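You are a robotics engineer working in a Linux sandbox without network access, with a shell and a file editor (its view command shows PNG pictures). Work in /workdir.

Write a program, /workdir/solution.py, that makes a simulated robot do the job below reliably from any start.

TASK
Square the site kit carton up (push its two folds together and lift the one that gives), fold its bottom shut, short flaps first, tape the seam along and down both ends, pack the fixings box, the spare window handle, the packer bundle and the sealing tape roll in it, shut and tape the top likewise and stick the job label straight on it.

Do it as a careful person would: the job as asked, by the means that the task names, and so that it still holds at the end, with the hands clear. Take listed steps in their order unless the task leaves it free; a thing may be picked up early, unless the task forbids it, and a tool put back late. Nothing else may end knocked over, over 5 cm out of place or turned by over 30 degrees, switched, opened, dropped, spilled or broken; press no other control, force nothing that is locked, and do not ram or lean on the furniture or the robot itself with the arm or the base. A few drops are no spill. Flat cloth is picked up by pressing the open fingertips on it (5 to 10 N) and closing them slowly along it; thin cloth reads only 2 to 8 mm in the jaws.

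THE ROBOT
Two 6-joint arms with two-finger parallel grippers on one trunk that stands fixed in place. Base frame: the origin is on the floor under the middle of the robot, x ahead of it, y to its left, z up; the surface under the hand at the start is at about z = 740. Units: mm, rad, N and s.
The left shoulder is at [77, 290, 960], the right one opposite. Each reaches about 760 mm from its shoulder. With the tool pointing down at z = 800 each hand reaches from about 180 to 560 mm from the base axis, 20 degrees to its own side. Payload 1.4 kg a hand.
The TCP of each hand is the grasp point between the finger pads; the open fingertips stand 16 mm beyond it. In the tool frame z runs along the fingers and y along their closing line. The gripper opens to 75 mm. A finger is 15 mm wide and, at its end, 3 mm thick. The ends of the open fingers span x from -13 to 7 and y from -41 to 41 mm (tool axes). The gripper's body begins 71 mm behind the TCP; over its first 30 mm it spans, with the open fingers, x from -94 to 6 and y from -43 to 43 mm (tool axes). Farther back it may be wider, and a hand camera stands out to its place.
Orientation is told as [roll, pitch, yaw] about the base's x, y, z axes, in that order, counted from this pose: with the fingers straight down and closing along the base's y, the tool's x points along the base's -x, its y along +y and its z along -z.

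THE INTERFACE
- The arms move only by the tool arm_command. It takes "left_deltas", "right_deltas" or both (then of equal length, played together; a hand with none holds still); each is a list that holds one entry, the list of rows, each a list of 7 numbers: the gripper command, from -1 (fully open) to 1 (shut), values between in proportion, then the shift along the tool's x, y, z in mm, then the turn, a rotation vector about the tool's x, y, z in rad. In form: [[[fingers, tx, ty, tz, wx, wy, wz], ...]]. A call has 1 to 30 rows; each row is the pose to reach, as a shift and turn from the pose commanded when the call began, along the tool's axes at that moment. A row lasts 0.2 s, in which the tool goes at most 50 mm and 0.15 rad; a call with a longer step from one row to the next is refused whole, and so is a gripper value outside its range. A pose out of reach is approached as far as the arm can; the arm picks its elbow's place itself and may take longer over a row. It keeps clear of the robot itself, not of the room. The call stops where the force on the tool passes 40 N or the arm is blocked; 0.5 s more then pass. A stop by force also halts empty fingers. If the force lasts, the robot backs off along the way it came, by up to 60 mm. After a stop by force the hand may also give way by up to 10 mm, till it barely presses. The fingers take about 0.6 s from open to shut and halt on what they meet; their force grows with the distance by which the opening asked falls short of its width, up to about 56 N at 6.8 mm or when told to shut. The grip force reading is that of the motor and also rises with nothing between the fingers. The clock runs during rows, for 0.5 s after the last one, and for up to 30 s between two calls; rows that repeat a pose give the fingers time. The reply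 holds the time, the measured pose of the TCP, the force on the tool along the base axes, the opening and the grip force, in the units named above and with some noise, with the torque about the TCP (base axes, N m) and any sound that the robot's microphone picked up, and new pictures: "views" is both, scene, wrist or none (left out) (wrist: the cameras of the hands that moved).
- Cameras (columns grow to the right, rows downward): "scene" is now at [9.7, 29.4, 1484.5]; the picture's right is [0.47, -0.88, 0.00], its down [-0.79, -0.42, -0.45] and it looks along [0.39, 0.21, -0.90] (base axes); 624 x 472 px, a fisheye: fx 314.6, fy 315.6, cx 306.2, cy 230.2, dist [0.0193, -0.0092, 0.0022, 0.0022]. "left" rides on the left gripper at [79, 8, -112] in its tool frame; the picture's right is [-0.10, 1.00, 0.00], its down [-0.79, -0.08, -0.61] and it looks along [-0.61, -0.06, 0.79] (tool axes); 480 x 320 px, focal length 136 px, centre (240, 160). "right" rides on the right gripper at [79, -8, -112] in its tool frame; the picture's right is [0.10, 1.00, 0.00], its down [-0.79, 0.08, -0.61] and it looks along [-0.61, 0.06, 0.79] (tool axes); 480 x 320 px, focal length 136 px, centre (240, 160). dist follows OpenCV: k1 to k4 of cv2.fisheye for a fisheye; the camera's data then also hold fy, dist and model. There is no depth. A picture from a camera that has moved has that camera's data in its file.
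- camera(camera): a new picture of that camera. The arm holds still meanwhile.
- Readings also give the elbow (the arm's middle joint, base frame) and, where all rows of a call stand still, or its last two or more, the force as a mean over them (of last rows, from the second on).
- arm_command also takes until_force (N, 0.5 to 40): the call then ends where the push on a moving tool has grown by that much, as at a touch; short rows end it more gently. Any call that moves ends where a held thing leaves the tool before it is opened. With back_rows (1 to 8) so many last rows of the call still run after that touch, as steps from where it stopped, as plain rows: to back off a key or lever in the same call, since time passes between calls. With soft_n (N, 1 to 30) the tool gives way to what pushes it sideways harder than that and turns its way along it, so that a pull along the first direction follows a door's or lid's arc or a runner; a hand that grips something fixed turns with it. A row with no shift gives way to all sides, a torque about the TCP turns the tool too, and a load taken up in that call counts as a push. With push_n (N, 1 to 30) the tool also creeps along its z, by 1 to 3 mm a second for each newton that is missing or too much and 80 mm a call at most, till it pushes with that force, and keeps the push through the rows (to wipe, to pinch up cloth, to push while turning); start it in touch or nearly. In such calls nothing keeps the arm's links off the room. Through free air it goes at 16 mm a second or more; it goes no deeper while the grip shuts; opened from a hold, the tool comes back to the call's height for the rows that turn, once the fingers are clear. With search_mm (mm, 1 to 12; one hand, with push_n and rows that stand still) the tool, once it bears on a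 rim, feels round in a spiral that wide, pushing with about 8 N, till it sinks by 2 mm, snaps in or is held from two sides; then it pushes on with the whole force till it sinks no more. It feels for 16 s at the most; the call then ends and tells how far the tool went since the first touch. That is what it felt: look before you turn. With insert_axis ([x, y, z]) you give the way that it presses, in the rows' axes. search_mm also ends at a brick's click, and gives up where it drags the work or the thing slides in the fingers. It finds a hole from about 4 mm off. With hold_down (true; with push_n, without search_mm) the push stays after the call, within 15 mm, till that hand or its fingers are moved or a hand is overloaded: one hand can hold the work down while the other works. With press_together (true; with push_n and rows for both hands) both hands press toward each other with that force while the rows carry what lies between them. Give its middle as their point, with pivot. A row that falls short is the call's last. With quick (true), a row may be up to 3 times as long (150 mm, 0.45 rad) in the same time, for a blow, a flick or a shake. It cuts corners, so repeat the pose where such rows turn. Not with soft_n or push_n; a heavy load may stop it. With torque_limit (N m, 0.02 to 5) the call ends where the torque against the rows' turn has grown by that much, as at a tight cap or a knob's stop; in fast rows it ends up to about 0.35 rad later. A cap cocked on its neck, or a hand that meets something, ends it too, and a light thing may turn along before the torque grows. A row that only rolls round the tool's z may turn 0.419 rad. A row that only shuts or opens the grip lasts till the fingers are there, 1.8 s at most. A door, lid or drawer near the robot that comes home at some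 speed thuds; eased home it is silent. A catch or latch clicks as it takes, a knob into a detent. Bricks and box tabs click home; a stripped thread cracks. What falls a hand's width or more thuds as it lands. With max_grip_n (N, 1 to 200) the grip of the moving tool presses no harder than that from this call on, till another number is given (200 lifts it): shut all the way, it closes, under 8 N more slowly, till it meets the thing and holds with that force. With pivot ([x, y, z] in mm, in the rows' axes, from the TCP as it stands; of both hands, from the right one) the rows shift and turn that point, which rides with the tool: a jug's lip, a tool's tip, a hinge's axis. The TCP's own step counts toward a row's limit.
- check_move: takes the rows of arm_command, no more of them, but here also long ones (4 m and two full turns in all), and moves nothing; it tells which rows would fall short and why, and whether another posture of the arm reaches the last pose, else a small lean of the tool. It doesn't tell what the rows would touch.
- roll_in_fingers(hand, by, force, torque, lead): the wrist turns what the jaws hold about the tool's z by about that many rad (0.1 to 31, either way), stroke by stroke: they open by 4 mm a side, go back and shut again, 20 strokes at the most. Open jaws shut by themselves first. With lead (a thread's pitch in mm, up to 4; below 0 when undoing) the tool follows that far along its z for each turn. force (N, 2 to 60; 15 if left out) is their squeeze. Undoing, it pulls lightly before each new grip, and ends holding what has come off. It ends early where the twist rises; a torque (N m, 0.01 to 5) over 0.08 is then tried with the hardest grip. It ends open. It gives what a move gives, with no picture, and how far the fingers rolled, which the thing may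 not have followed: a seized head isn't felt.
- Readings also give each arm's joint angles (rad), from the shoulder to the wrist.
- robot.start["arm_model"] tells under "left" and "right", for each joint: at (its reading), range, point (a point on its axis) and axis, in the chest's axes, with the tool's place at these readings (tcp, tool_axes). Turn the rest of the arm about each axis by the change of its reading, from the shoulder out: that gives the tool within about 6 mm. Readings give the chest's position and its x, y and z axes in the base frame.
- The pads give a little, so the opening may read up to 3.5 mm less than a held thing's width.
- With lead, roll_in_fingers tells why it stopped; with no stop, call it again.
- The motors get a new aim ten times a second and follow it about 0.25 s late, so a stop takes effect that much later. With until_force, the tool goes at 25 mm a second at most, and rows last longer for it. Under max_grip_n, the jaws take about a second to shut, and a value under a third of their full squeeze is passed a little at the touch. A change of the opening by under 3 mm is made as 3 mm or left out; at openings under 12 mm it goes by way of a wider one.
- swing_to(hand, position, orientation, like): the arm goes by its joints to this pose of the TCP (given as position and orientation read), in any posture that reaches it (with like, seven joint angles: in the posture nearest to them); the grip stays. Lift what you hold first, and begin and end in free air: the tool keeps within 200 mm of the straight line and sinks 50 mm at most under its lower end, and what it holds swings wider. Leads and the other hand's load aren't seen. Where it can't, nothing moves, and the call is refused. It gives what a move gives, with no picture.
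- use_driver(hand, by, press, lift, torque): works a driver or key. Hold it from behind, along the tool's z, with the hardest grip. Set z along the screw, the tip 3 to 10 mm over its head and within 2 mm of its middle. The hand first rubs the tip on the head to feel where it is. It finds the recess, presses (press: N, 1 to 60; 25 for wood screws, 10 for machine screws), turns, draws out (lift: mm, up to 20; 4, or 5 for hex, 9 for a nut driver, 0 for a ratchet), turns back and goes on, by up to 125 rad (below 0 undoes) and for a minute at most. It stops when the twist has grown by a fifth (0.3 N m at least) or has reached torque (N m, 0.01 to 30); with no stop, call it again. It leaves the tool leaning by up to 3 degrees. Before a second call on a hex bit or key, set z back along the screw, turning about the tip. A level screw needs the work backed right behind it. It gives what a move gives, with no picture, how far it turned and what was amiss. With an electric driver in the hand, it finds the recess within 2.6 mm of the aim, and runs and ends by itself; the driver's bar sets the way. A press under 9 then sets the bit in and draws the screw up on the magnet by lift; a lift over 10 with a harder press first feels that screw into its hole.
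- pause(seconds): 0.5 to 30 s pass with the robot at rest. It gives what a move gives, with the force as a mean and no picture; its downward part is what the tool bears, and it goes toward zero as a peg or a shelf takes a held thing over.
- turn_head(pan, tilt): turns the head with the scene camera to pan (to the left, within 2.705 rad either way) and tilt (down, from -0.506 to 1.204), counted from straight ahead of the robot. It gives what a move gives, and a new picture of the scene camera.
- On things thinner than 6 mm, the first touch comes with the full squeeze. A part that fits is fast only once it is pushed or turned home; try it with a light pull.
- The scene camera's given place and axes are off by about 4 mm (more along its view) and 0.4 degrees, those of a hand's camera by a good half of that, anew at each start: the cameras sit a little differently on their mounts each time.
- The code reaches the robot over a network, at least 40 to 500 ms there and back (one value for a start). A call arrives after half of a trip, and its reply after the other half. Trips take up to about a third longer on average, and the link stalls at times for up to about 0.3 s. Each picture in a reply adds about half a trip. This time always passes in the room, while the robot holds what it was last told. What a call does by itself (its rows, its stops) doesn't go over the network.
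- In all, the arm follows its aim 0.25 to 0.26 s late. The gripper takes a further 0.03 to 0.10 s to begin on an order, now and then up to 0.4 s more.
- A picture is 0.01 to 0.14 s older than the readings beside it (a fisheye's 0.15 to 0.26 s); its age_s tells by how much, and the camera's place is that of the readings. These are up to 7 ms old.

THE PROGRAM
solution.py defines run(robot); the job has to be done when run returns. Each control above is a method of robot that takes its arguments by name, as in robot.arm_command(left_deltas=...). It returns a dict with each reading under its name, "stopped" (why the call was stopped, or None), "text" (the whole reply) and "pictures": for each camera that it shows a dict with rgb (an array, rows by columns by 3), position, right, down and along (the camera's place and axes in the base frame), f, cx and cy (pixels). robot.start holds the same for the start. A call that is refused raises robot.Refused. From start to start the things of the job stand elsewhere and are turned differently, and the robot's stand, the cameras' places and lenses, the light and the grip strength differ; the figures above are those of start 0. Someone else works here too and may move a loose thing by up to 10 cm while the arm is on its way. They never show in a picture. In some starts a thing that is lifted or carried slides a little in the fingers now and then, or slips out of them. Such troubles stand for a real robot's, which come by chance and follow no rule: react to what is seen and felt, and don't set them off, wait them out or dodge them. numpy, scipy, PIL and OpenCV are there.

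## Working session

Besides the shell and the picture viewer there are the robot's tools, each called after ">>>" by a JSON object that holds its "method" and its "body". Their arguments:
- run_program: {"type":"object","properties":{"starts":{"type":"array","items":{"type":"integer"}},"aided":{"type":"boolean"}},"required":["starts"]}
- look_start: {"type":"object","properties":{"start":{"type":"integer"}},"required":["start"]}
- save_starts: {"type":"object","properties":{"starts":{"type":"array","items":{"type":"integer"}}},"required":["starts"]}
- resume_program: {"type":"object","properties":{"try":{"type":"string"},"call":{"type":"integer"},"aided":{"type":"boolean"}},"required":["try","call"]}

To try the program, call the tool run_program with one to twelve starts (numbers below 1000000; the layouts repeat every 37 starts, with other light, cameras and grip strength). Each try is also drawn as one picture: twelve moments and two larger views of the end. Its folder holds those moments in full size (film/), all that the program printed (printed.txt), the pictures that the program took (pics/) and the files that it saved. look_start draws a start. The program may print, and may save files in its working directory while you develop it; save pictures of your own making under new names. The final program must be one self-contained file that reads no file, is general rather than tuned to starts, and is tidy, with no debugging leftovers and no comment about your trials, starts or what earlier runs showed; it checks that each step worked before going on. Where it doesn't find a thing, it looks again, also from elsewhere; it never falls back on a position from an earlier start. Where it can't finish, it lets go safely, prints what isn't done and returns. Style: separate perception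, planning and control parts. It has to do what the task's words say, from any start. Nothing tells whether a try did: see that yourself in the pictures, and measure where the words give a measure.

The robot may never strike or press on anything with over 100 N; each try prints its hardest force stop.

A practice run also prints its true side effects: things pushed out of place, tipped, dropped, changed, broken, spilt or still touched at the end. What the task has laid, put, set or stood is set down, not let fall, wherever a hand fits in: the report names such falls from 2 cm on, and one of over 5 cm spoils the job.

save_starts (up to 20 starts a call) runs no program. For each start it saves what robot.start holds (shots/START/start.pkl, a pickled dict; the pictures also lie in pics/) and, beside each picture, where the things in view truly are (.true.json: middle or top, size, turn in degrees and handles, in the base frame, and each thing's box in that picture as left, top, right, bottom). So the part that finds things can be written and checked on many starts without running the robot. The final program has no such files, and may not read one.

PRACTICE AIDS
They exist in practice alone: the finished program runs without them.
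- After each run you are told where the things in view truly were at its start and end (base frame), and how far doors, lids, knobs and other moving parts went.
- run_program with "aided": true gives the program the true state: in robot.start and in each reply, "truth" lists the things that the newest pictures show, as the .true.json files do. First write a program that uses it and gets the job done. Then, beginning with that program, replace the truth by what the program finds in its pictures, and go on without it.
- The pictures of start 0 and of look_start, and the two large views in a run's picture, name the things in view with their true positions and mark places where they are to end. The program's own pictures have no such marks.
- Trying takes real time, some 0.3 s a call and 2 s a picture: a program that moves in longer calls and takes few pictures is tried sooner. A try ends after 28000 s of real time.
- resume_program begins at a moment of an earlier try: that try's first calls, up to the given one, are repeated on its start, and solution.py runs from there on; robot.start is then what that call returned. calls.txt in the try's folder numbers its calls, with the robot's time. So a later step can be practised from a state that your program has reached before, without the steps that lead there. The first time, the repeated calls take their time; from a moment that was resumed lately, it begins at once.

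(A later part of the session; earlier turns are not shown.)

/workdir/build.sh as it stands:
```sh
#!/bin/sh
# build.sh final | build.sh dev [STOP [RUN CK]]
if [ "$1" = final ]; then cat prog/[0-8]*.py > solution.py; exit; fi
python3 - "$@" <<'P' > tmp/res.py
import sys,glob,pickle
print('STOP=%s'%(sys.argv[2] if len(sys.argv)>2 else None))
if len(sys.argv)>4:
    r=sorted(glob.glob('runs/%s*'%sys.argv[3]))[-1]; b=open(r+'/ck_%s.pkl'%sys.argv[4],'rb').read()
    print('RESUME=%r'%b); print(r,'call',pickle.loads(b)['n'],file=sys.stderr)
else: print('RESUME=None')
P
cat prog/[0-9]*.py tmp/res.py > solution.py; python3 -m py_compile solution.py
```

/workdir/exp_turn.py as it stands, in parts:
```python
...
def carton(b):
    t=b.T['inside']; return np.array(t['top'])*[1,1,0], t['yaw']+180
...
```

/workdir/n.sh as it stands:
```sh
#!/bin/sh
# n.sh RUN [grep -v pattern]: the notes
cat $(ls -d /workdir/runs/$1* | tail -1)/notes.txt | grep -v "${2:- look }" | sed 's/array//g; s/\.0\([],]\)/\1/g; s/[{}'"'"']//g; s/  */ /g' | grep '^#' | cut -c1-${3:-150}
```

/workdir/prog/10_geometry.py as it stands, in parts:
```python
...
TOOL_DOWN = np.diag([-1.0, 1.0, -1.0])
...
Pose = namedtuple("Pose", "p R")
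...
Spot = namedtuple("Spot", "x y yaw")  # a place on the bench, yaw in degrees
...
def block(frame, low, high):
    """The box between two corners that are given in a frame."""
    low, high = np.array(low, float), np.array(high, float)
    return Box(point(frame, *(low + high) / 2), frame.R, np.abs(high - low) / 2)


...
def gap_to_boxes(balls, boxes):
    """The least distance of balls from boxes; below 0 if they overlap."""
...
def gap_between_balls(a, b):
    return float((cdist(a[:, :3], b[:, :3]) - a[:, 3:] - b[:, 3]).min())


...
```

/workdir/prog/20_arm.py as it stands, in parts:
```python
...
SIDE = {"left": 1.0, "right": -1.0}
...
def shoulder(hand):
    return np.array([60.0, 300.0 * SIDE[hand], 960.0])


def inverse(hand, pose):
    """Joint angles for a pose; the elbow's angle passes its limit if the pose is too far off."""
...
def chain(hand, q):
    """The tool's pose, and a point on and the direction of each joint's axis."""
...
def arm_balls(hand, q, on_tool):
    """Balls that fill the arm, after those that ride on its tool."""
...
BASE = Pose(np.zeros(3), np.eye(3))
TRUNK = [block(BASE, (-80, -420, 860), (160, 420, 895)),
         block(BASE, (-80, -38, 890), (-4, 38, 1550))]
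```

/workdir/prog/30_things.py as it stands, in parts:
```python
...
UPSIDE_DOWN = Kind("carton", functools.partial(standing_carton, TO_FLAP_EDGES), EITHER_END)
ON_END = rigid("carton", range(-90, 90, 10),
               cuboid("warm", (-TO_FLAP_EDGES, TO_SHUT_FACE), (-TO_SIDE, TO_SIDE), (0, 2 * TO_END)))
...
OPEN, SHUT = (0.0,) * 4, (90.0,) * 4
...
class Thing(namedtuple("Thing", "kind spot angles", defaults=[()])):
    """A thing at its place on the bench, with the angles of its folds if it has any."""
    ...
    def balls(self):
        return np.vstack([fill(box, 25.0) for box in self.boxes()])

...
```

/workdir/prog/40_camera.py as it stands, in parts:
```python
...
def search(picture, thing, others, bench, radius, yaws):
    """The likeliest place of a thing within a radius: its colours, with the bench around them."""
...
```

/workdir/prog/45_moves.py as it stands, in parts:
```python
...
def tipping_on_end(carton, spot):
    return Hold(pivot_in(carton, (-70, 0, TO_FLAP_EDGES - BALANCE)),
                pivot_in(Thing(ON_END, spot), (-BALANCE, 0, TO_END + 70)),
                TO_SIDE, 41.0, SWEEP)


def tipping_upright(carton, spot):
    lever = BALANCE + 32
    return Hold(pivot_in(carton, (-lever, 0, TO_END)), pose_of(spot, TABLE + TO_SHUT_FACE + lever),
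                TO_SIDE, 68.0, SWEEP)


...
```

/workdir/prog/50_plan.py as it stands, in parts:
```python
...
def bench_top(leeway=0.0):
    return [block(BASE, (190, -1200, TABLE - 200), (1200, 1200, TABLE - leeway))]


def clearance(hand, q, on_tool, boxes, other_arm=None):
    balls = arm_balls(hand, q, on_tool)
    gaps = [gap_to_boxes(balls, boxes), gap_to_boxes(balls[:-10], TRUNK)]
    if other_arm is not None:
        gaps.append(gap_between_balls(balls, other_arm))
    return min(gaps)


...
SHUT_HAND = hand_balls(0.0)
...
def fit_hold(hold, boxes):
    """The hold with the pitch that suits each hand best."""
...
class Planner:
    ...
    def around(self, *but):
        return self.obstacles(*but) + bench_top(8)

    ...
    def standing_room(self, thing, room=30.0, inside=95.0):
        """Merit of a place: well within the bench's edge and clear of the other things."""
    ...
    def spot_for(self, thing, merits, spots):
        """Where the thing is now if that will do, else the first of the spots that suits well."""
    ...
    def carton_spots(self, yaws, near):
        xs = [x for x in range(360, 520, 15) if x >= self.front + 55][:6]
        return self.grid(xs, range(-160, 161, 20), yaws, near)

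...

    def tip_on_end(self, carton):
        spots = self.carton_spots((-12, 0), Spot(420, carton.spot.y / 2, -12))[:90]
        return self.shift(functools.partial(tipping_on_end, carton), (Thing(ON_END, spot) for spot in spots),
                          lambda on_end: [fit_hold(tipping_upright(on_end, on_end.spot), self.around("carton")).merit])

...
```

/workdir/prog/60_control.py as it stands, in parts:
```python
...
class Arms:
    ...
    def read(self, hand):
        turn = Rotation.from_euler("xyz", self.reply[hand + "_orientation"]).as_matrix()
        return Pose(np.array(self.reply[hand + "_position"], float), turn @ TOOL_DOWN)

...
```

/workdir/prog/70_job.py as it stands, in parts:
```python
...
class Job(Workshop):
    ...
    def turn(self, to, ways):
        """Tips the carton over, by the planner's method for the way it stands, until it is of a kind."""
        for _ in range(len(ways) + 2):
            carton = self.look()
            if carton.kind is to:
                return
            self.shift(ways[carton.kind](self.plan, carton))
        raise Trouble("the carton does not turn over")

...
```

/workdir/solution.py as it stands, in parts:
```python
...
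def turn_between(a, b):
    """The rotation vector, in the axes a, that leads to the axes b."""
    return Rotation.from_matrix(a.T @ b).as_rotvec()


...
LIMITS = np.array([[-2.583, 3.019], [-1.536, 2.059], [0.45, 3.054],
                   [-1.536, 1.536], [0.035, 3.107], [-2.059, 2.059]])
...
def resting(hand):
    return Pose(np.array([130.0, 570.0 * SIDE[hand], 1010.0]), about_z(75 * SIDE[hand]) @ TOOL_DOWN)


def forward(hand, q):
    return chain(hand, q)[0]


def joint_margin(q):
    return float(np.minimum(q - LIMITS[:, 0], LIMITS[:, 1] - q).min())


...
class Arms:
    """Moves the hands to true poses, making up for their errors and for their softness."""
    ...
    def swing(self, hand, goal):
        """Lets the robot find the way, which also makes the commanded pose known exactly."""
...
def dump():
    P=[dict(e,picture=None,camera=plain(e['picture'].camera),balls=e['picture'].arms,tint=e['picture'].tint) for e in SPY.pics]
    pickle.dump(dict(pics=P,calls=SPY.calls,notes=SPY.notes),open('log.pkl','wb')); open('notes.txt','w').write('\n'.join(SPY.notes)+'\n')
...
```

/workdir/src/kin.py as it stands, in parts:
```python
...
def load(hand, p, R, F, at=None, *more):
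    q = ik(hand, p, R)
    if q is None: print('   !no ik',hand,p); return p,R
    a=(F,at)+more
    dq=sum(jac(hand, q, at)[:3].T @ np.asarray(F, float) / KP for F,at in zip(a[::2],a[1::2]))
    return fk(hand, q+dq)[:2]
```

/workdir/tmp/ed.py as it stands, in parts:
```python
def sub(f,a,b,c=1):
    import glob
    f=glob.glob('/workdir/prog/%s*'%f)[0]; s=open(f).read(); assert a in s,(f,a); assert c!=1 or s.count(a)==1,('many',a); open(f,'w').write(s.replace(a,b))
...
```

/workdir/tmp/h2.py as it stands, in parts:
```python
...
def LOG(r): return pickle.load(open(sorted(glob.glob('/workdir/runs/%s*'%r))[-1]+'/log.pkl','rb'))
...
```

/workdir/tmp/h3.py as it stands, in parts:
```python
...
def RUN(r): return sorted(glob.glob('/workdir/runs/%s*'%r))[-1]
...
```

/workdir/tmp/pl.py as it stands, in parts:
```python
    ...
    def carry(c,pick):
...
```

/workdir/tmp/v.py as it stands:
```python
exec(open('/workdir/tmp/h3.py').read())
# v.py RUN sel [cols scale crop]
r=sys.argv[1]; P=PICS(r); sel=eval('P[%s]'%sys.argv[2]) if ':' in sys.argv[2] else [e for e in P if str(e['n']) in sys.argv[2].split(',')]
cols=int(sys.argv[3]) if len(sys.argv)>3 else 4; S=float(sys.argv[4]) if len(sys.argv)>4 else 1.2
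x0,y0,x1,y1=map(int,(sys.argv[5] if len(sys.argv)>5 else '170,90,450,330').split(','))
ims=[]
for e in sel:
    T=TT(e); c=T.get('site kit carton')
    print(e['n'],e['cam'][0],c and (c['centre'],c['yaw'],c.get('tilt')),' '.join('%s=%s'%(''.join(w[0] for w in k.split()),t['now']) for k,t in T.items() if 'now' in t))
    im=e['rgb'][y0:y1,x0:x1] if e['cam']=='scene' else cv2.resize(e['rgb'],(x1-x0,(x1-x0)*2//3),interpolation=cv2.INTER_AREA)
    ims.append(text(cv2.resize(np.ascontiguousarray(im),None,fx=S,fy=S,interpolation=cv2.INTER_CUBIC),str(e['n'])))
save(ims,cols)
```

View /workdir/runs/066_start3/film/11_873s.png

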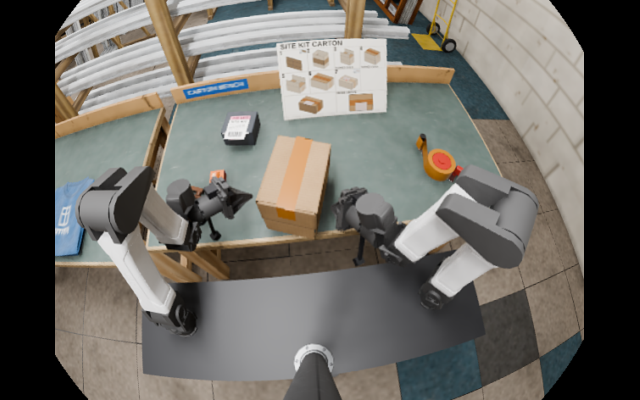

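```bash
cd /workdir && cat prog/10_geometry.py | sed -n 1,154p | grep -n "^def \|^class \|^[A-Z]" ; cat tmp/h3.py; cat > tmp/a.py <<'E'
exec(open('/workdir/tmp/h3.py').read())
L=LOG('066'); r=L['calls'][-1]['reply']
R=Rotation.from_euler('xyz',r['right_orientation']).as_matrix()@TOOL_DOWN
q=inverse('right',Pose(np.array(r['right_position']),R)); print(q)
B=arm_balls('right',q,SHUT_HAND)
for k,b in enumerate(B[:-5]):
    g=gap_to_boxes(b[None],TRUNK)
    if g<70: print(k,b,round(g))
E
python3 tmp/a.py
```

```text
5:X, Y, UP = np.eye(3)
6:TOOL_DOWN = np.diag([-1.0, 1.0, -1.0])
7:CORNERS = np.array(list(itertools.product((-1.0, 1.0), repeat=3)))
9:Pose = namedtuple("Pose", "p R")
10:Box = namedtuple("Box", "centre axes half")
11:Spot = namedtuple("Spot", "x y yaw")  # a place on the bench, yaw in degrees
14:def sin(degrees):
18:def cos(degrees):
22:def wrap(degrees, period=360.0):
26:def cross(a, b):
31:def unit(v):
35:def heading(degrees):
39:def bearing(v):
43:def about_z(degrees):
47:def about_x(degrees):
52:def about_y(degrees):
57:def rotation(vector):
61:def turn_between(a, b):
66:def tool_axes(along, closing):
73:def leaning(x, y):
78:def pose_of(spot, z=TABLE):
82:def spot_of(frame):
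86:def point(frame, *local):
90:def compose(frame, local):
94:def seen_from(frame, pose):
98:def raised(pose, height):
102:def blend(a, b, t):
106:def between(a, b, t):
110:def apart(a, b):
114:def block(frame, low, high):
120:def corners(box):
124:def fill(box, radius):
133:def gap_to_boxes(balls, boxes):
143:def gap_between_balls(a, b):
147:def gap_on_bench(a, b):
exec(open('/workdir/tmp/h2.py').read())
_s=open('/workdir/prog/90_dev.py').read(); exec(_s[:_s.index('class Spy')])
def note(*a): pass
say=print
def RUN(r): return sorted(glob.glob('/workdir/runs/%s*'%r))[-1]
def PICS(r): return LOG(r)['pics']
def P3(e):
    p=Picture(e['rgb'],fancy(e['camera']),e['balls'],e['tint']); return p
def TT(e): return {t['name'].replace('site kit carton ',''):t for t in e['truth'] or []}
def CK(r,k): return fancy(pickle.load(open(RUN(r)+'/ck_%d.pkl'%k,'rb')))
[ 0.7  0.   3.  -1.   1.8  0.5]
26 [ 245. -148.  943.   31.] 67
27 [ 224.1 -158.3  952.    31. ] 55
28 [ 203.2 -168.6  961.1   31. ] 48
29 [ 177.6 -123.   829.8   16. ] 19
30 [ 192.5 -127.8  853.1    7. ] 26
31 [ 205.5 -131.8  872.9    7. ] 38
32 [ 218.5 -135.9  892.8    9. ] 49
37 [ 151.6 -215.6  989.4   40. ] 54
```

```bash
cd /workdir && cat > tmp/probe.py <<'E'
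import pickle
def run(robot):
    A=Arms(robot); hand='right'; A.swing(hand,resting(hand)); A.swing('left',resting('left'))
    rng=np.random.default_rng(1); out=[]; q0=inverse(hand,A.told[hand]); p,R=A.told[hand]
    def g(q): return gap_to_boxes(arm_balls(hand,q,SHUT_HAND)[:-10],TRUNK)
    while len(out)<160:
        q=rng.uniform(LIMITS[:,0]+0.08,LIMITS[:,1]-0.08); P=forward(hand,q)
        if not(170<P.p[0]<420 and -480<P.p[1]<150 and 745<P.p[2]<1000 and P.R[2,2]<0.2): continue
        if not -10<g(q)<12: continue
        up=inverse(hand,Pose(P.p+np.array([70,0,40.]),P.R))
        if joint_margin(up)<0.05 or g(up)<45: continue
        qs=[q0+(up-q0)*t for t in np.linspace(0,1,11)[1:]]+[up+(q-up)*t for t in np.linspace(0,1,21)[1:]]
        if min(g(x) for x in qs[:10])<45: continue
        rows=[[-1.0 if 0 else 1.0,*(R.T@(forward(hand,x).p-p)).tolist(),*turn_between(R,forward(hand,x).R).tolist()] for x in qs]
        try: r=robot.check_move(right_deltas=[rows])
        except robot.Refused as e: continue
        out.append((qs,r['text']))
    pickle.dump(out,open('probe.pkl','wb'))
    for o in out[:2]: print(o[1][:500])
E
cat prog/[0-6]*.py tmp/probe.py > solution.py; python3 -m py_compile solution.py
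```

```text
(no output)
```

>>> {"method": "run_program", "body": {"starts": [3]}}

```text
start 3: the program ran to its end; ended at 29 s after 162 calls; force stops 0; side effects: none; picture: runs/067_start3/film.png
truly, at the start (base frame, mm): fixings box middle [391.0, 160.0, 756.0], turned 27.0 degrees; site kit carton inside top [413.0, -34.0, 818.0], turned -91.0 degrees; spare window handle middle [500.0, 365.0, 749.0], turned 68.0 degrees; packer bundle middle [597.0, 163.0, 752.0], turned 154.0 degrees; sealing tape roll middle [398.0, 319.0, 750.0], turned -102.0 degrees; job label middle [707.0, 185.0, 815.0], turned -100.0 degrees; site kit carton front bottom flap middle [369.0, -33.0, 742.0], turned to 0.0 degrees (shut 90.0, open 0.0); site kit carton left bottom flap middle [373.0, 2.0, 748.0], turned to 0.0 degrees (shut 90.0, open 0.0); site kit carton back bottom flap middle [367.0, -183.0, 751.0], turned to 0.0 degrees (shut 90.0, open 0.0); site kit carton left wall middle [456.0, 1.0, 748.0], turned to 2.0 degrees (shut 90.0, open 0.0); site kit carton back wall middle [453.0, -184.0, 751.0], turned to 178.0 degrees (shut 90.0, open 0.0); site kit carton front top flap middle [541.0, -35.0, 742.0], turned to 0.0 degrees (shut 90.0, open 0.0); site kit carton left top flap middle [538.0, 0.0, 748.0], turned to 0.0 degrees (shut 90.0, open 0.0); site kit carton back top flap middle [540.0, -185.0, 751.0], turned to 0.0 degrees (shut 90.0, open 0.0)
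truly, at the end (base frame, mm): fixings box middle [391.0, 160.0, 756.0], turned 27.0 degrees; site kit carton inside top [413.0, -34.0, 818.0], turned -91.0 degrees; spare window handle middle [500.0, 365.0, 749.0], turned 68.0 degrees; packer bundle middle [597.0, 163.0, 752.0], turned 154.0 degrees; sealing tape roll middle [398.0, 319.0, 750.0], turned -102.0 degrees; job label middle [707.0, 185.0, 815.0], turned -100.0 degrees
truly, parts that move: site kit carton front bottom flap turns from 90 (shut) to 0 (open) degrees: 0 at the start, 0 to 0 on the way, 0 at the end; site kit carton left bottom flap turns from 90 (shut) to 0 (open) degrees: 0 at the start, 0 to 0 on the way, 0 at the end; site kit carton back bottom flap turns from 90 (shut) to 0 (open) degrees: 0 at the start, 0 to 0 on the way, 0 at the end; site kit carton left wall turns from 90 (shut) to 0 (open) degrees: 2 at the start, 2 to 2 on the way, 2 at the end; site kit carton back wall turns from 90 (shut) to 0 (open) degrees: 178 at the start, 178 to 178 on the way, 178 at the end; site kit carton front top flap turns from 90 (shut) to 0 (open) degrees: 0 at the start, 0 to 0 on the way, 0 at the end; site kit carton left top flap turns from 90 (shut) to 0 (open) degrees: 0 at the start, 0 to 0 on the way, 0 at the end; site kit carton back top flap turns from 90 (shut) to 0 (open) degrees: 0 at the start, 0 to 0 on the way, 0 at the end
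every row is in reach
every row is in reach
```

```bash
cd /workdir && cat > tmp/a.py <<'E'
exec(open('/workdir/tmp/h3.py').read())
import re
D=pickle.load(open(RUN('067')+'/probe.pkl','rb'))
from collections import Counter
print(Counter(re.sub(r'[\d.]+','#',t)[:90] for q,t in D).most_common(6))
for qs,t in D:
    m=re.search(r"row (\d+): the arm would meet the robot's body",t)
    k=int(m.group(1))-1 if m else 29
    B=arm_balls('right',qs[k],SHUT_HAND)[:-10]
    g=np.array([gap_to_boxes(b[None],TRUNK) for b in B]); i=g.argmin()
    if m or g[i]<-3: print('HIT' if m else 'free',k,i,B[i].round(),round(g[i]),end=' | ')
E
python3 tmp/a.py | cut -c1-6000
```

```text
[('every row is in reach', 80), ('right hand would fall short: row #, #, #, #, #, #, #, #, #, #, #, #, #, #, #, #, #, #, #, ', 30), ("right hand would fall short: row # (row #: the arm would meet the robot's body; short by #", 6), ("right hand would fall short: row #, #, # (row #: the arm would meet the robot's body; shor", 6), ('right hand would fall short: row #, #, #, #, #, #, #, #, #, # (row #: the arm would meet t', 5), ("right hand would fall short: row #, # (row #: the arm would meet the robot's body; short b", 5)]
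free 29 29 [ 145. -307.  905.   16.] -6 | free 29 29 [ 155. -222.  907.   16.] -4 | HIT 20 20 [ 200. -220.  849.   22.] 20 | HIT 28 18 [ 181. -123.  901.   15.] 6 | free 29 29 [ 172. -229.  884.   16.] -4 | HIT 29 29 [ 152. -233.  912.   16.] 1 | HIT 29 29 [ 180. -115.  865.   16.] 4 | HIT 25 2 [ 183. -317.  898.    5.] 18 | free 29 37 [ 164. -439.  920.   40.] -9 | HIT 22 20 [ 192. -262.  923.   22.] 20 | free 29 27 [174.  18. 916.  31.] -5 | HIT 25 25 [194.  15. 896.  22.] 12 | HIT 17 14 [ 209. -255.  919.    8.] 46 | HIT 22 28 [ 207. -379.  894.   31.] 16 | HIT 27 6 [ 187. -400.  896.   11.] 16 | HIT 27 25 [ 177. -270.  918.   22.] 7 | HIT 23 24 [ 147. -359.  915.   22.] -2 | HIT 23 37 [ 212. -395.  932.   40.] 23 | free 29 29 [148.  39. 907.  16.] -4 | free 29 29 [ 167. -356.  900.   16.] -8 | free 29 29 [ 166. -226.  899.   16.] -9 | free 29 29 [ 168. -244.  894.   16.] -8 | HIT 27 29 [173.  24. 855.  16.] -2 | HIT 13 29 [ 134. -290.  943.   16.] 32 | free 29 28 [181. 118. 905.  31.] -7 | HIT 29 29 [ 169. -324.  850.   16.] -2 | HIT 26 29 [ 181. -366.  921.   16.] 18 | free 29 25 [ 174. -157.  893.   22.] -8 | HIT 24 29 [  95. -227.  930.   16.] 19 | HIT 26 25 [ 198. -250.  867.   22.] 16 | free 29 29 [ 156. -210.  905.   16.] -6 | free 29 25 [ 145. -111.  914.   22.] -3 | HIT 24 29 [ 167. -138.  928.   16.] 17 | HIT 20 25 [ 206. -388.  870.   22.] 24 | free 29 37 [ 177. -196.  924.   40.] -6 | HIT 29 37 [ 191. -169.  892.   40.] -9 | HIT 19 20 [ 220. -387.  869.   22.] 38 | free 29 33 [ 183. -148.  892.   32.] -9 | HIT 28 8 [ 175. -270.  908.   15.] 4 | HIT 24 29 [ 176. -207.  861.   16.] 0 | HIT 24 24 [ 201. -321.  852.   22.] 20 | free 29 29 [ 131. -303.  907.   16.] -4 | HIT 29 37 [ 163. -417.  937.   40.] 3 | free 29 29 [ 171. -307.  863.   16.] -5 | HIT 20 24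 [ 211. -327.  841.   22.] 32 | free 29 37 [189. -98. 904.  40.] -10 | HIT 27 29 [ 173. -379.  859.   16.] -3 | free 29 25 [177. -59. 855.  22.] -5 | free 29 25 [ 177. -194.  878.   22.] -5 | free 29 29 [ 168. -274.  890.   16.] -8 | HIT 25 29 [ 172. -298.  857.   16.] -3 | HIT 23 10 [188.  60. 865.   5.] 23 | HIT 19 38 [ -75. -136. 1124.   58.] 40 | HIT 28 29 [ 129. -288.  922.   16.] 11 | HIT 21 13 [ 197. -279.  916.    9.] 33 | HIT 28 21 [ 190. -286.  896.   22.] 8 | HIT 20 21 [ 205. -403.  852.   22.] 24 | free 29 24 [ 177. -192.  900.   22.] -5 | HIT 26 20 [ 186. -402.  897.   22.] 4 | HIT 25 8 [ 179. -321.  902.   15.] 5 | free 29 24 [ 173. -231.  908.   22.] -3 | free 29 29 [144.  47. 905.  16.] -6 | HIT 29 29 [ 167. -398.  841.   16.] 4 | HIT 21 13 [ 199. -323.  923.    9.] 39 | free 29 29 [169.  25. 895.  16.] -7 | HIT 21 22 [ 174. -306.  930.   22.] 15 | HIT 20 25 [ 213. -318.  848.   22.] 32 | HIT 26 21 [190.  37. 904.  22.] 10 | free 29 25 [165. -33. 909.  22.] -7 | HIT 27 24 [ 186. -400.  857.   22.] 4 | free 29 24 [ 176. -223.  903.   22.] -4 | free 29 29 [ 141. -426.  904.   16.] -5 | HIT 13 29 [ 131. -309.  968.   16.] 57 | free 29 28 [ 185. -215.  898.   31.] -6 | HIT 21 38 [ -60. -134. 1144.   58.] 38 | HIT 27 6 [ 177. -324.  905.   11.] 8 | free 29 29 [ 139. -230.  904.   16.] -7 | free 29 28 [186. -86. 906.  31.] -3 | free 29 28 [176.  19. 910.  31.] -9 | HIT 28 6 [ 173. -269.  909.   11.] 8 | 
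```

```bash
cd /workdir && cat > tmp/a.py <<'E'
exec(open('/workdir/tmp/h3.py').read())
import re
D=pickle.load(open(RUN('067')+'/probe.pkl','rb'))
S=[]
for qs,t in D:
    m=re.search(r"fall short: row (\d+)",t)
    if m and "robot's body" not in t: continue
    k=int(m.group(1))-1 if m else 30
    if m: S.append((1,qs[k]))
    S+= [(0,q) for q in qs[max(k-3,0):k]]
L=LOG('066'); r=L['calls'][-1]['reply']
R=Rotation.from_euler('xyz',r['right_orientation']).as_matrix()@TOOL_DOWN
S.append((1,inverse('right',Pose(np.array(r['right_position']),R))))
def feats(q):
    B=arm_balls('right',q,SHUT_HAND); F=B[:-12]
    root=chain('right',q)[1][1]
    base=np.array([(60,-300,z,0) for z in (890,905,920)]); sh=np.array([(*root,0)])
    return gap_to_boxes(F,TRUNK[:1]),gap_between_balls(F,base),gap_between_balls(F,sh),gap_between_balls(F,B[-5:]),gap_to_boxes(B[:-5],TRUNK[1:]),q[2]*57.3
F=np.array([feats(q) for y,q in S]); Y=np.array([y for y,q in S])
print('free min',F[Y==0].min(0),np.percentile(F[Y==0],3,axis=0))
for f in F[Y==1]:
    if f[0]>8: print(f)
E
python3 tmp/a.py | cut -c1-6000
```

```text
free min [ -9.1  53.   42.2 -11.8   1.3  82.2] [ -5.9  61.7  48.    8.2  49.6 109.5]
[ 19.8 127.6 117.5  61.4 244.3 158.3]
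[ 17.7 101.4  59.9 -15.1 218.9 141.5]
[ 20.1 114.9 102.4  59.3 208.3 151.4]
[ 11.6 203.5 190.9 120.4 144.5 140.7]
[ 46.3  79.3  53.8  30.4 188.8 149.1]
[ 15.7 130.1 125.9  68.6 318.8 156.4]
[ 15.8 122.2  99.8  86.6 174.9 148.1]
[ 23.5 120.4 121.5  64.8 307.6 157.4]
[ 31.6  61.8  46.3  44.5 107.  161.3]
[ 17.5 122.2 110.2  48.4 360.9 130.8]
[ 18.6  65.6  52.5  45.9 140.7 162.5]
[ 16.4 117.5  94.   42.3 215.  163.5]
[ 17.5 123.8  87.2  35.5 181.7 165.4]
[ 23.7 149.2 137.9  46.5 324.1 139.8]
[ 38.1 132.9 145.8  85.8 264.9 151.7]
[ 19.7 125.4 119.2  69.8 266.9 156.1]
[ 32.4 138.9 152.9 121.2 294.5 139.7]
[ 22.8 315.  308.  132.5 189.7 104.8]
[ 75.9  79.3  54.8  17.5  40.3 152.9]
[ 11.2  53.6  49.   38.3 213.6 164.6]
[ 33.1  97.3  64.   53.4 169.9 149.7]
[  8.3 100.6  68.9  27.  182.5 167.7]
[ 23.8 160.2 169.9 123.  371.2 123.8]
[ 38.9 100.   65.8  52.7 117.4 148.8]
[ 15.3  76.1  42.3   4.7 119.6 168.5]
[ 32.1 137.5 153.  113.4 324.8 128.4]
[  9.6 240.  209.5 131.5 140.5 136. ]
[ 56.8  69.7  40.3   6.5 206.1 146. ]
[107.  100.5  63.9 -11.2  38.3 135.1]
[  8.4  82.2  64.2   7.2 218.2 151.8]
[  8.5  65.5  41.2  17.8 201.9 161.4]
[ 19.  102.6  68.7  20.  188.6 169.6]
```

```bash
cd /workdir && cat tmp/ed.py; cat tmp/pl.py; sed -n 114,154p prog/10_geometry.py
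```

```text
def sub(f,a,b,c=1):
    import glob
    f=glob.glob('/workdir/prog/%s*'%f)[0]; s=open(f).read(); assert a in s,(f,a); assert c!=1 or s.count(a)==1,('many',a); open(f,'w').write(s.replace(a,b))
def cut(f,a,b,new=''):
    import glob
    f=glob.glob('/workdir/prog/%s*'%f)[0]; s=open(f).read(); i=s.index(a); j=s.index(b,i+1) if b else len(s); open(f,'w').write(s[:i]+new+s[j:])
exec(open('/workdir/tmp/h4.py').read())
def f(s): return '%3.0f,%4.0f,%3.0f'%tuple(s)
import os; SHORT=os.environ.get('SHORT')
def go(n):
    L=LAY[n]; T=dict(L['things']); P=Planner(L['bench'],T); o='%2d fr%3.0f F %s'%(n,P.front,f(T['carton'].spot)); t0=time.process_time(); tm=[]; ims=[]
    def tk():
        nonlocal t0; t=time.process_time(); tm.append(t-t0); t0=t
    def carry(c,pick):
        nonlocal o
        for k in range(3):
            s=pick(c)
            if s==c.spot: return c
            m,sh=P.carry(c,s); o+=' >%s%s(%.1f)'%('F' if sh and isinstance(sh.hold,FlapHold) else '',f(sh.landed.spot) if sh else f(s),m)
            if not sh: raise Trouble('carry')
            c=sh.landed
        raise Trouble('loop')
    try:
        def do(tr):
            nonlocal o
            if isinstance(tr,Drag): o+=' DRAG'+tr.presses[0].hand[0]; T[tr.thing.kind.name]=tr.thing.moved(tr.spot); return
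            k=tr.thing.kind; o+=' %s%s'%(k.name[0],'R' if tr.hand=='right' and k is not GUN else '')+'(%.0f/%.0f)'%(math.degrees(math.acos(-tr.grasp.R[2,2])),abs(math.degrees(math.asin(tr.grasp.R[2,1]))))
            if tr.target.p[2]>TABLE+1: del T[k.name]
            else: T[k.name]=Thing(k,Spot(*tr.target.p[:2],bearing(tr.target.R[:,0])))
        for k in range(10):
            tr=P.clearing()
            if not tr: break
            do(tr)
        o+=''.join(' LEFT '+k.name for k in CONTENTS if P.in_the_way(T[k.name])); tk(); ims.append(top(T.values(),L['bench'],str(n),6.0))
        c=T['carton']; s=P.squaring_spot(c); tk()
        if s!=c.spot: d=P.drag(c,s); o+=' drag %s(%.1f %s)'%(f(s),d.merit,[(p.pitch,p.roll) for p in d.option.presses])
        m,sh=P.stand_up(Thing(LYING,s,(90.,))); tk(); c=sh.landed; o+=' up %s(%.1f %d/%d)'%(f(c.spot),m,sh.hold.turn,sh.hold.slant)
        c=carry(c,P.folding_spot); o+=' T'
        c=carry(c._replace(angles=(85,85,0,0)),P.taping_spot); tk(); T['carton']=c; home=T[GUN.name].spot
        if SHORT: return o+' t '+' '.join('%.0f'%x for x in tm),ims
        m,tr=P.gun_to_hand(home); do(tr); o+='%s(%.1f)'%(f(T[GUN.name].spot),m); tk()
        m,sh=P.tip_on_end(c._replace(angles=SHUT)); c=sh.landed; o+=' end %s(%.1f)'%(f(c.spot),m)
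        m,sh=P.tip_upright(c); c=sh.landed; o+=' upr %s(%.1f)'%(f(c.spot),m); tk()
        o+=' P'; c=carry(c,P.packing_spot); tk(); T['carton']=c
        for k in CONTENTS:
            for j in range(3):
                if k.name in T: do(P.packing(k,1))
        tk(); o+=' T'; c=carry(c,P.taping_spot); tk()
        T['carton']=c; m,tr=P.gun_home(home); do(tr); o+=' L'; c=carry(c._replace(angles=SHUT),P.labelling_spot); m,p=P.labelling(c); o+=' %s %d(%.1f)'%(p.hand[0],p.turn,m); tk()
    except Exception as e: o+=' FAIL %r'%e
    return o+' t '+' '.join('%.0f'%x for x in tm),ims
if __name__=='__main__':
    from multiprocessing import Pool
    with Pool(2) as p:
        I=[]
        for o,i in p.imap(go,[int(a) for a in sys.argv[1:]] or range(37)): print(o,flush=True); I+=i
        save(I,5)
def block(frame, low, high):
    """The box between two corners that are given in a frame."""
    low, high = np.array(low, float), np.array(high, float)
    return Box(point(frame, *(low + high) / 2), frame.R, np.abs(high - low) / 2)


def corners(box):
    return box.centre + (CORNERS * box.half) @ box.axes.T


def fill(box, radius):
    """Balls (rows of x, y, z, radius) that fill a box."""
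    radius = min(radius, max(box.half.min(), 8.0))
    ways = [np.linspace(-half, half, math.ceil(half / radius) + 1)
            for half in np.maximum(box.half - radius, 0)]
    centres = box.centre + np.array(list(itertools.product(*ways))) @ box.axes.T
    return np.hstack([centres, np.full((len(centres), 1), radius)])


def gap_to_boxes(balls, boxes):
    """The least distance of balls from boxes; below 0 if they overlap."""
    if not len(boxes) or not len(balls):
        return math.inf
    centres, axes, halves = (np.array(part) for part in zip(*boxes))
    out = np.abs((balls[None, :, :3] - centres[:, None]) @ axes) - halves[:, None]
    distance = np.linalg.norm(np.maximum(out, 0), axis=2) + np.minimum(out.max(axis=2), 0)
    return float((distance - balls[:, 3]).min())


def gap_between_balls(a, b):
    return float((cdist(a[:, :3], b[:, :3]) - a[:, 3:] - b[:, 3]).min())


def gap_on_bench(a, b):
    """How far two boxes are apart seen from above, along the edge that parts them best."""
    ways = np.hstack([a.axes, b.axes])[:2].T
    ways = np.array([unit(way) for way in ways if np.linalg.norm(way) > 0.5])
    sa, sb = corners(a)[:, :2] @ ways.T, corners(b)[:, :2] @ ways.T
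    return float(np.maximum(sa.min(0) - sb.max(0), sb.min(0) - sa.max(0)).max())
```

```bash
cd /workdir && python3 - <<'E'
exec(open('tmp/ed.py').read())
sub('20','''         block(BASE, (-80, -38, 890), (-4, 38, 1550))]''','''         block(BASE, (-80, -50, 890), (5, 50, 1550)),
         *(block(BASE, (-80, 270 * s, 845), (178, 420 * s, 900)) for s in SIDE.values())]


def gap_to_body(hand, balls):
    """Of an arm's balls from the trunk, and of its hand and wrist from its own shoulder."""
    joint = np.array([[*shoulder(hand) + 18 * X, 62.0]])
    return min(gap_to_boxes(balls[:-10], TRUNK), gap_between_balls(balls[:-12], joint))''')
sub('50','gap_to_boxes(balls[:-10], TRUNK)]','gap_to_body(hand, balls)]')
sub('50','''    def tip_on_end(self, carton):
''','''    def tipping_spot(self, carton):
        def merits(there):
            yield self.standing_room(there)
            yield fit_hold(tipping_on_end(there, there.spot), self.around("carton")).merit

        return self.spot_for(carton, merits, self.carton_spots((-12, 0), carton.spot))

    def tip_on_end(self, carton):
''')
s=open('tmp/pl.py').read()
s=s.replace("m,sh=P.tip_on_end(c._replace(angles=SHUT))","o+=' E'; c=carry(c._replace(angles=SHUT),P.tipping_spot); m,sh=P.tip_on_end(c)")
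open('tmp/pl.py','w').write(s)
E
cat > tmp/a.py <<'E'
exec(open('/workdir/tmp/h3.py').read())
for x in (400,415,433,450,470,490):
  for y,yaw in ((-5,-17),(30,-17),(-5,0),(-40,-17)):
    c=Thing(UPSIDE_DOWN,Spot(x,y,yaw),SHUT)
    m,h=fit_hold(tipping_on_end(c,Spot(430,0,-6)),bench_top(8)); print(x,y,yaw,round(m,2),h and list(h.pitches.values()),end=' | ')
  print()
for x in (380,400,415,433,450,470,490):
  for y,yaw in ((-5,-17),(30,-17),(-5,0),(-40,-17)):
    c=Thing(ON_END,Spot(x,y,yaw))
    m,h=fit_hold(tipping_upright(c,Spot(400,y,yaw)),bench_top(8)); print(x,y,yaw,round(m,2),h and list(h.pitches.values()),end=' | ')
  print()
E
python3 tmp/a.py
```

```text
400 -5 -17 0.0 None | 400 30 -17 0.42 [30, 30] | 400 -5 0 0.38 [30, 45] | 400 -40 -17 0.0 None | 
415 -5 -17 0.22 [30, 30] | 415 30 -17 0.91 [30, 30] | 415 -5 0 0.86 [30, 45] | 415 -40 -17 0.0 None | 
433 -5 -17 0.65 [30, 30] | 433 30 -17 1.32 [30, 30] | 433 -5 0 1.3 [30, 45] | 433 -40 -17 0.07 [30, 60] | 
450 -5 -17 1.15 [30, 45] | 450 30 -17 1.15 [30, 45] | 450 -5 0 1.72 [30, 45] | 450 -40 -17 1.15 [30, 45] | 
470 -5 -17 2.03 [30, 45] | 470 30 -17 2.0 [30, 45] | 470 -5 0 1.97 [30, 45] | 470 -40 -17 1.94 [30, 45] | 
490 -5 -17 2.0 [30, 45] | 490 30 -17 1.97 [30, 45] | 490 -5 0 1.94 [30, 45] | 490 -40 -17 2.03 [30, 45] | 
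380 -5 -17 1.32 [30, 75] | 380 30 -17 1.32 [30, 75] | 380 -5 0 1.4 [45, 45] | 380 -40 -17 1.32 [30, 75] | 
400 -5 -17 1.96 [30, 75] | 400 30 -17 1.04 [30, 30] | 400 -5 0 2.32 [45, 45] | 400 -40 -17 1.36 [30, 75] | 
415 -5 -17 2.06 [30, 75] | 415 30 -17 1.3 [30, 30] | 415 -5 0 2.7 [45, 45] | 415 -40 -17 1.33 [30, 75] | 
433 -5 -17 1.67 [30, 45] | 433 30 -17 1.67 [30, 45] | 433 -5 0 2.7 [45, 45] | 433 -40 -17 1.61 [30, 45] | 
450 -5 -17 2.12 [30, 45] | 450 30 -17 1.79 [30, 45] | 450 -5 0 2.67 [45, 45] | 450 -40 -17 2.01 [30, 45] | 
470 -5 -17 2.08 [30, 45] | 470 30 -17 1.75 [30, 45] | 470 -5 0 2.63 [45, 45] | 470 -40 -17 2.33 [30, 45] | 
490 -5 -17 2.04 [30, 45] | 490 30 -17 1.71 [30, 45] | 490 -5 0 2.6 [45, 45] | 490 -40 -17 2.28 [30, 45] | 
```

```bash
cd /workdir && python3 - <<'E'
exec(open('tmp/ed.py').read())
sub('20','18 * X, 62.0','18 * X, 68.0')
sub('50','''    def tip_on_end(self, carton):
''','''    def tip_on_end(self, carton):
        spot = self.tipping_spot(carton)
        if spot != carton.spot:
            return self.carry(carton, spot)
''')
sub('70','range(len(ways) + 2)','range(3 * len(ways) + 1)')
E
./build.sh dev 11 065 6
```

```text
runs/065_start3 call 364
```

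>>> {"method": "resume_program", "body": {"try": "065_start3", "call": 364, "aided": true}}

```text
start 3: the program ran to its end; ended at 1029 s after 109 calls; force stops 0; side effects: none; picture: runs/068_start3/film.png
truly, at the start (base frame, mm): fixings box middle [391.0, 160.0, 756.0], turned 27.0 degrees; site kit carton inside top [413.0, -34.0, 818.0], turned -91.0 degrees; spare window handle middle [500.0, 365.0, 749.0], turned 68.0 degrees; packer bundle middle [597.0, 163.0, 752.0], turned 154.0 degrees; sealing tape roll middle [398.0, 319.0, 750.0], turned -102.0 degrees; job label middle [707.0, 185.0, 815.0], turned -100.0 degrees; site kit carton front bottom flap middle [369.0, -33.0, 742.0], turned to 0.0 degrees (shut 90.0, open 0.0); site kit carton left bottom flap middle [373.0, 2.0, 748.0], turned to 0.0 degrees (shut 90.0, open 0.0); site kit carton back bottom flap middle [367.0, -183.0, 751.0], turned to 0.0 degrees (shut 90.0, open 0.0); site kit carton left wall middle [456.0, 1.0, 748.0], turned to 2.0 degrees (shut 90.0, open 0.0); site kit carton back wall middle [453.0, -184.0, 751.0], turned to 178.0 degrees (shut 90.0, open 0.0); site kit carton front top flap middle [541.0, -35.0, 742.0], turned to 0.0 degrees (shut 90.0, open 0.0); site kit carton left top flap middle [538.0, 0.0, 748.0], turned to 0.0 degrees (shut 90.0, open 0.0); site kit carton back top flap middle [540.0, -185.0, 751.0], turned to 0.0 degrees (shut 90.0, open 0.0)
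truly, at the end (base frame, mm): site kit carton middle [390.0, -58.0, 790.0], turned 175.0 degrees; fixings box middle [503.0, 258.0, 756.0], turned 2.0 degrees; site kit carton inside top [396.0, 18.0, 748.0], turned 175.0 degrees; spare window handle middle [500.0, 365.0, 749.0], turned 68.0 degrees; packer bundle middle [372.0, 398.0, 752.0], turned -171.0 degrees; sealing tape roll middle [398.0, 319.0, 750.0], turned -102.0 degrees; job label middle [707.0, 185.0, 815.0], turned -100.0 degrees; site kit carton front top flap middle [390.0, -58.0, 876.0], turned to 0.6 degrees (shut 90.0, open 0.0); site kit carton back top flap middle [397.0, 95.0, 876.0], turned to -0.0 degrees (shut 90.0, open 0.0); site kit carton back wall middle [397.0, 95.0, 790.0], turned to 92.2 degrees (shut 90.0, open 0.0); site kit carton right top flap middle [282.0, 28.0, 872.0], turned to 0.3 degrees (shut 90.0, open 0.0); site kit carton left top flap middle [505.0, 9.0, 872.0], turned to 0.1 degrees (shut 90.0, open 0.0); site kit carton front bottom flap middle [393.0, -20.0, 742.0], turned to 90.1 degrees (shut 90.0, open 0.0); site kit carton back bottom flap middle [394.0, 57.0, 742.0], turned to 89.9 degrees (shut 90.0, open 0.0); site kit carton right wall middle [282.0, 28.0, 790.0], turned to 87.8 degrees (shut 90.0, open 0.0); site kit carton left wall middle [505.0, 9.0, 790.0], turned to 87.8 degrees (shut 90.0, open 0.0)
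truly, parts that move: site kit carton front bottom flap turns from 90 (shut) to 0 (open) degrees: 0 at the start, 0 to 90.2 on the way, 90.1 at the end; site kit carton left bottom flap turns from 90 (shut) to 0 (open) degrees: 0 at the start, 0 to 89.9 on the way, 89.8 at the end; site kit carton back bottom flap turns from 90 (shut) to 0 (open) degrees: 0 at the start, 0 to 90 on the way, 89.9 at the end; site kit carton left wall turns from 90 (shut) to 0 (open) degrees: 2 at the start, 2 to 87.8 on the way, 87.8 at the end; site kit carton back wall turns from 90 (shut) to 0 (open) degrees: 178 at the start, 92.2 to 178 on the way, 92.2 at the end; site kit carton front top flap turns from 90 (shut) to 0 (open) degrees: 0 at the start, 0 to 9.2 on the way, 0.6 at the end; site kit carton left top flap turns from 90 (shut) to 0 (open) degrees: 0 at the start, 0 to 0.1 on the way, 0.1 at the end; site kit carton back top flap turns from 90 (shut) to 0 (open) degrees: 0 at the start, 0 to 9.3 on the way, -0 at the end
#473 TROUBLE the carton has been moved
#473 FAILED in 7 turn it upright Trouble('the carton has been moved')
  File "solution.py", line 1906, in expect
```

```bash
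cd /workdir && ./n.sh 068 'follow\| look ' | tail -30; python3 tmp/v.py 068 0: 6 0.9 | cut -c1-70
```

```text
#400 find carton 660 [431.9 -0.3 -0.4] [90. 90. 90. 90.] 0.90035915 0.51 51
#400 shift 1.09 [450 0 0] (60, left: 30, right: 30)
#404 confirm carton None [ 0.2 0. -0. ] [90. 90. 90. 90.] 0.51 51
#405 spread -1.37
#413 spread -5.18
#421 spread -8.47
#429 spread -7.76
#433 find carton 0 [450.1 -0.6 -0.7] [] 1.00 0.69 144
#433 find carton 0 [439.9 4.1 -0.2] [90. 90. 90. 90.] 1.00 0.94 51
#433 shift 1.09 [450 0 0] (60, left: 30, right: 30)
#436 confirm carton None [0.3 0.5 0.1] [90. 90. 90. 90.] 0.94 51
#437 spread -8.45
#445 spread -61.16
#453 spread -62.61
#461 spread -60.05
#465 find carton 0 [448.6 2.5 -4.2] [] 1.00 0.14 143
#465 find carton 0 [439.8 12.8 -6.9] [90. 90. 90. 90.] 1.00 0.29 51
#465 find carton 130 [407.9 24.2 -3.6] [] 0.8400547 0.49 147
#465 find carton 130 [398.9 19.6 -6.6] [90. 90. 90. 90.] 0.82698506 0.26 50
#465 find carton 660 [408.1 24. -3.7] [] 0.8364525 0.50 147
#465 find carton 660 [401.2 24.2 -3.6] [90. 90. 90. 90.] 0.8322794 0.28 50
#467 find carton 660 [406.5 26. -3.6] [] 0.8339264 0.45 146
#467 find carton 660 [401.5 25.2 -2.8] [90. 90. 90. 90.] 0.84377605 0.29 49
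#469 find carton 660 [407.1 20.1 -3.8] [] 0.827987 0.51 146
#469 find carton 660 [399. 21.6 -4.3] [90. 90. 90. 90.] 0.8391525 0.58 83
#469 shift 1.20 [420 0 0] (0, left: 65, right: 65)
#473 confirm carton None [ 1.8 -0. -1. ] [90. 90. 90. 90.] 0.28 50
#473 TROUBLE the carton has been moved
#473 FAILED in 7 turn it upright Trouble(the carton has been moved)
#473 Traceback (most recent call last):
365 s ([396.0, -80.0, 864.0], -18.0, 90) 
369 s ([396.0, -80.0, 864.0], -18.0, 90) fbf=90.2 bbf=90.0 ftf=2.0 lbf
372 s ([397.0, -79.0, 864.0], -17.0, 90) fbf=90.2 bbf=90.0 lbf=89.9 ft
374 s ([401.0, -80.0, 871.0], -16.0, 90) fbf=90.2 bbf=90.0 lbf=89.9 ft
376 s ([405.0, -81.0, 877.0], -13.0, 92) fbf=90.2 bbf=90.0 lbf=89.9 ft
378 s ([407.0, -81.0, 875.0], -12.0, 91) fbf=90.2 bbf=90.0 lbf=89.9 lw
380 s ([410.0, -81.0, 876.0], -10.0, 92) fbf=90.2 bbf=90.0 lbf=89.9 lw
382 s ([416.0, -79.0, 879.0], -7.0, 92) bbf=90.0 fbf=90.2 lbf=89.9 lw=
384 s None bbf=90.0 fbf=90.2 lbf=89.9 lw=87.8 ltf=0.1
386 s None fbf=90.2 bbf=90.0 lbf=89.9 lw=87.8 ltf=0.1
388 s None bbf=90.0 fbf=90.2 lbf=89.8 lw=87.8 ltf=0.1
390 s None bbf=90.0 fbf=90.1 lbf=89.8 lw=87.8 ltf=0.1
392 s None fbf=90.1 bbf=90.0 lbf=89.8 lw=87.8 ltf=0.1
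394 s None fbf=90.1 bbf=90.0 lbf=89.8 lw=87.8 ltf=0.1
398 s None 
400 s None 
404 s None fbf=90.1 bbf=90.0 lw=87.8 lbf=89.8 ltf=0.1
407 s None lw=87.8 lbf=89.8 fbf=90.1 bbf=90.0 ltf=0.1
409 s ([432.0, -80.0, 885.0], 0.0, 90) bw=92.2 lw=87.8 lbf=89.8 fbf=90
411 s None lw=87.8 lbf=89.8 fbf=90.1 btf=0.2 bbf=90.0 ltf=0.1
413 s ([444.0, -80.0, 905.0], 0.0, 90) lw=87.8 ftf=1.2 lbf=89.8 fbf=90
415 s None lw=87.8 ftf=1.2 lbf=89.8 fbf=90.1 btf=0.2 bbf=89.9 ltf=0.1
417 s ([444.0, -79.0, 921.0], 0.0, 90) lw=87.8 ftf=1.2 btf=0.2 ltf=0.1
419 s None lw=87.8 ftf=1.2 btf=0.2 ltf=0.1 rw=87.8 rtf=0.0
421 s ([443.0, -79.0, 910.0], 4.0, 90) bw=92.2 lw=87.8 ftf=1.2 btf=0.2
423 s ([449.0, -80.0, 910.0], 0.0, 90) bw=92.2 lw=87.8 ftf=1.2 btf=0.2
425 s ([449.0, -80.0, 900.0], -10.0, 90) bw=92.2 lw=87.8 ftf=1.2 btf=0
427 s ([449.0, -80.0, 880.0], -19.0, 91) bw=92.2 lw=87.8 ftf=1.2 btf=0
429 s ([449.0, -79.0, 868.0], 18.0, 90) bw=92.2 lw=87.8 ftf=1.2 btf=0.
433 s ([444.0, -77.0, 853.0], 90.0, 88) 
436 s ([444.0, -77.0, 853.0], 90.0, 88) ftf=1.2 btf=0.2 bw=92.2 ltf=0.
439 s ([442.0, -76.0, 858.0], 161.0, 88) ftf=6.9 btf=8.2 bw=92.2 rtf=0
441 s ([446.0, -78.0, 864.0], 175.0, 89) ftf=7.4 btf=9.3 bw=92.2 rtf=0
443 s None ftf=0.6 btf=-0.0 rtf=0.3 bw=92.2 ltf=0.1 rw=87.8 bbf=89.9 f
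445 s ([390.0, -58.0, 790.0], 175.0, 90) ftf=0.6 btf=-0.0 rtf=0.3 ltf=
447 s ([390.0, -58.0, 790.0], 175.0, 90) ftf=0.6 btf=-0.0 rtf=0.3 ltf=
449 s ([390.0, -58.0, 790.0], 175.0, 90) ftf=0.6 btf=-0.0 rtf=0.3 ltf=
451 s ([390.0, -58.0, 790.0], 175.0, 90) ftf=0.6 btf=-0.0 ltf=0.1 rtf=
453 s ([390.0, -58.0, 790.0], 175.0, 90) ftf=0.6 btf=-0.0 ltf=0.1 rtf=
455 s ([390.0, -58.0, 790.0], 175.0, 90) ftf=0.6 btf=-0.0 ltf=0.1 rtf=
457 s ([390.0, -58.0, 790.0], 175.0, 90) ftf=0.6 btf=-0.0 ltf=0.1 rtf=
459 s ([390.0, -58.0, 790.0], 175.0, 90) ftf=0.6 btf=-0.0 ltf=0.1 rtf=
461 s ([390.0, -58.0, 790.0], 175.0, 90) ftf=0.6 btf=-0.0 ltf=0.1 rtf=
465 s ([390.0, -58.0, 790.0], 175.0, 90) 
467 s ([390.0, -58.0, 790.0], 175.0, 90) 
469 s ([390.0, -58.0, 790.0], 175.0, 90) 
473 s ([390.0, -58.0, 790.0], 175.0, 90) ftf=0.6 btf=-0.0 bw=92.2 rtf=
```

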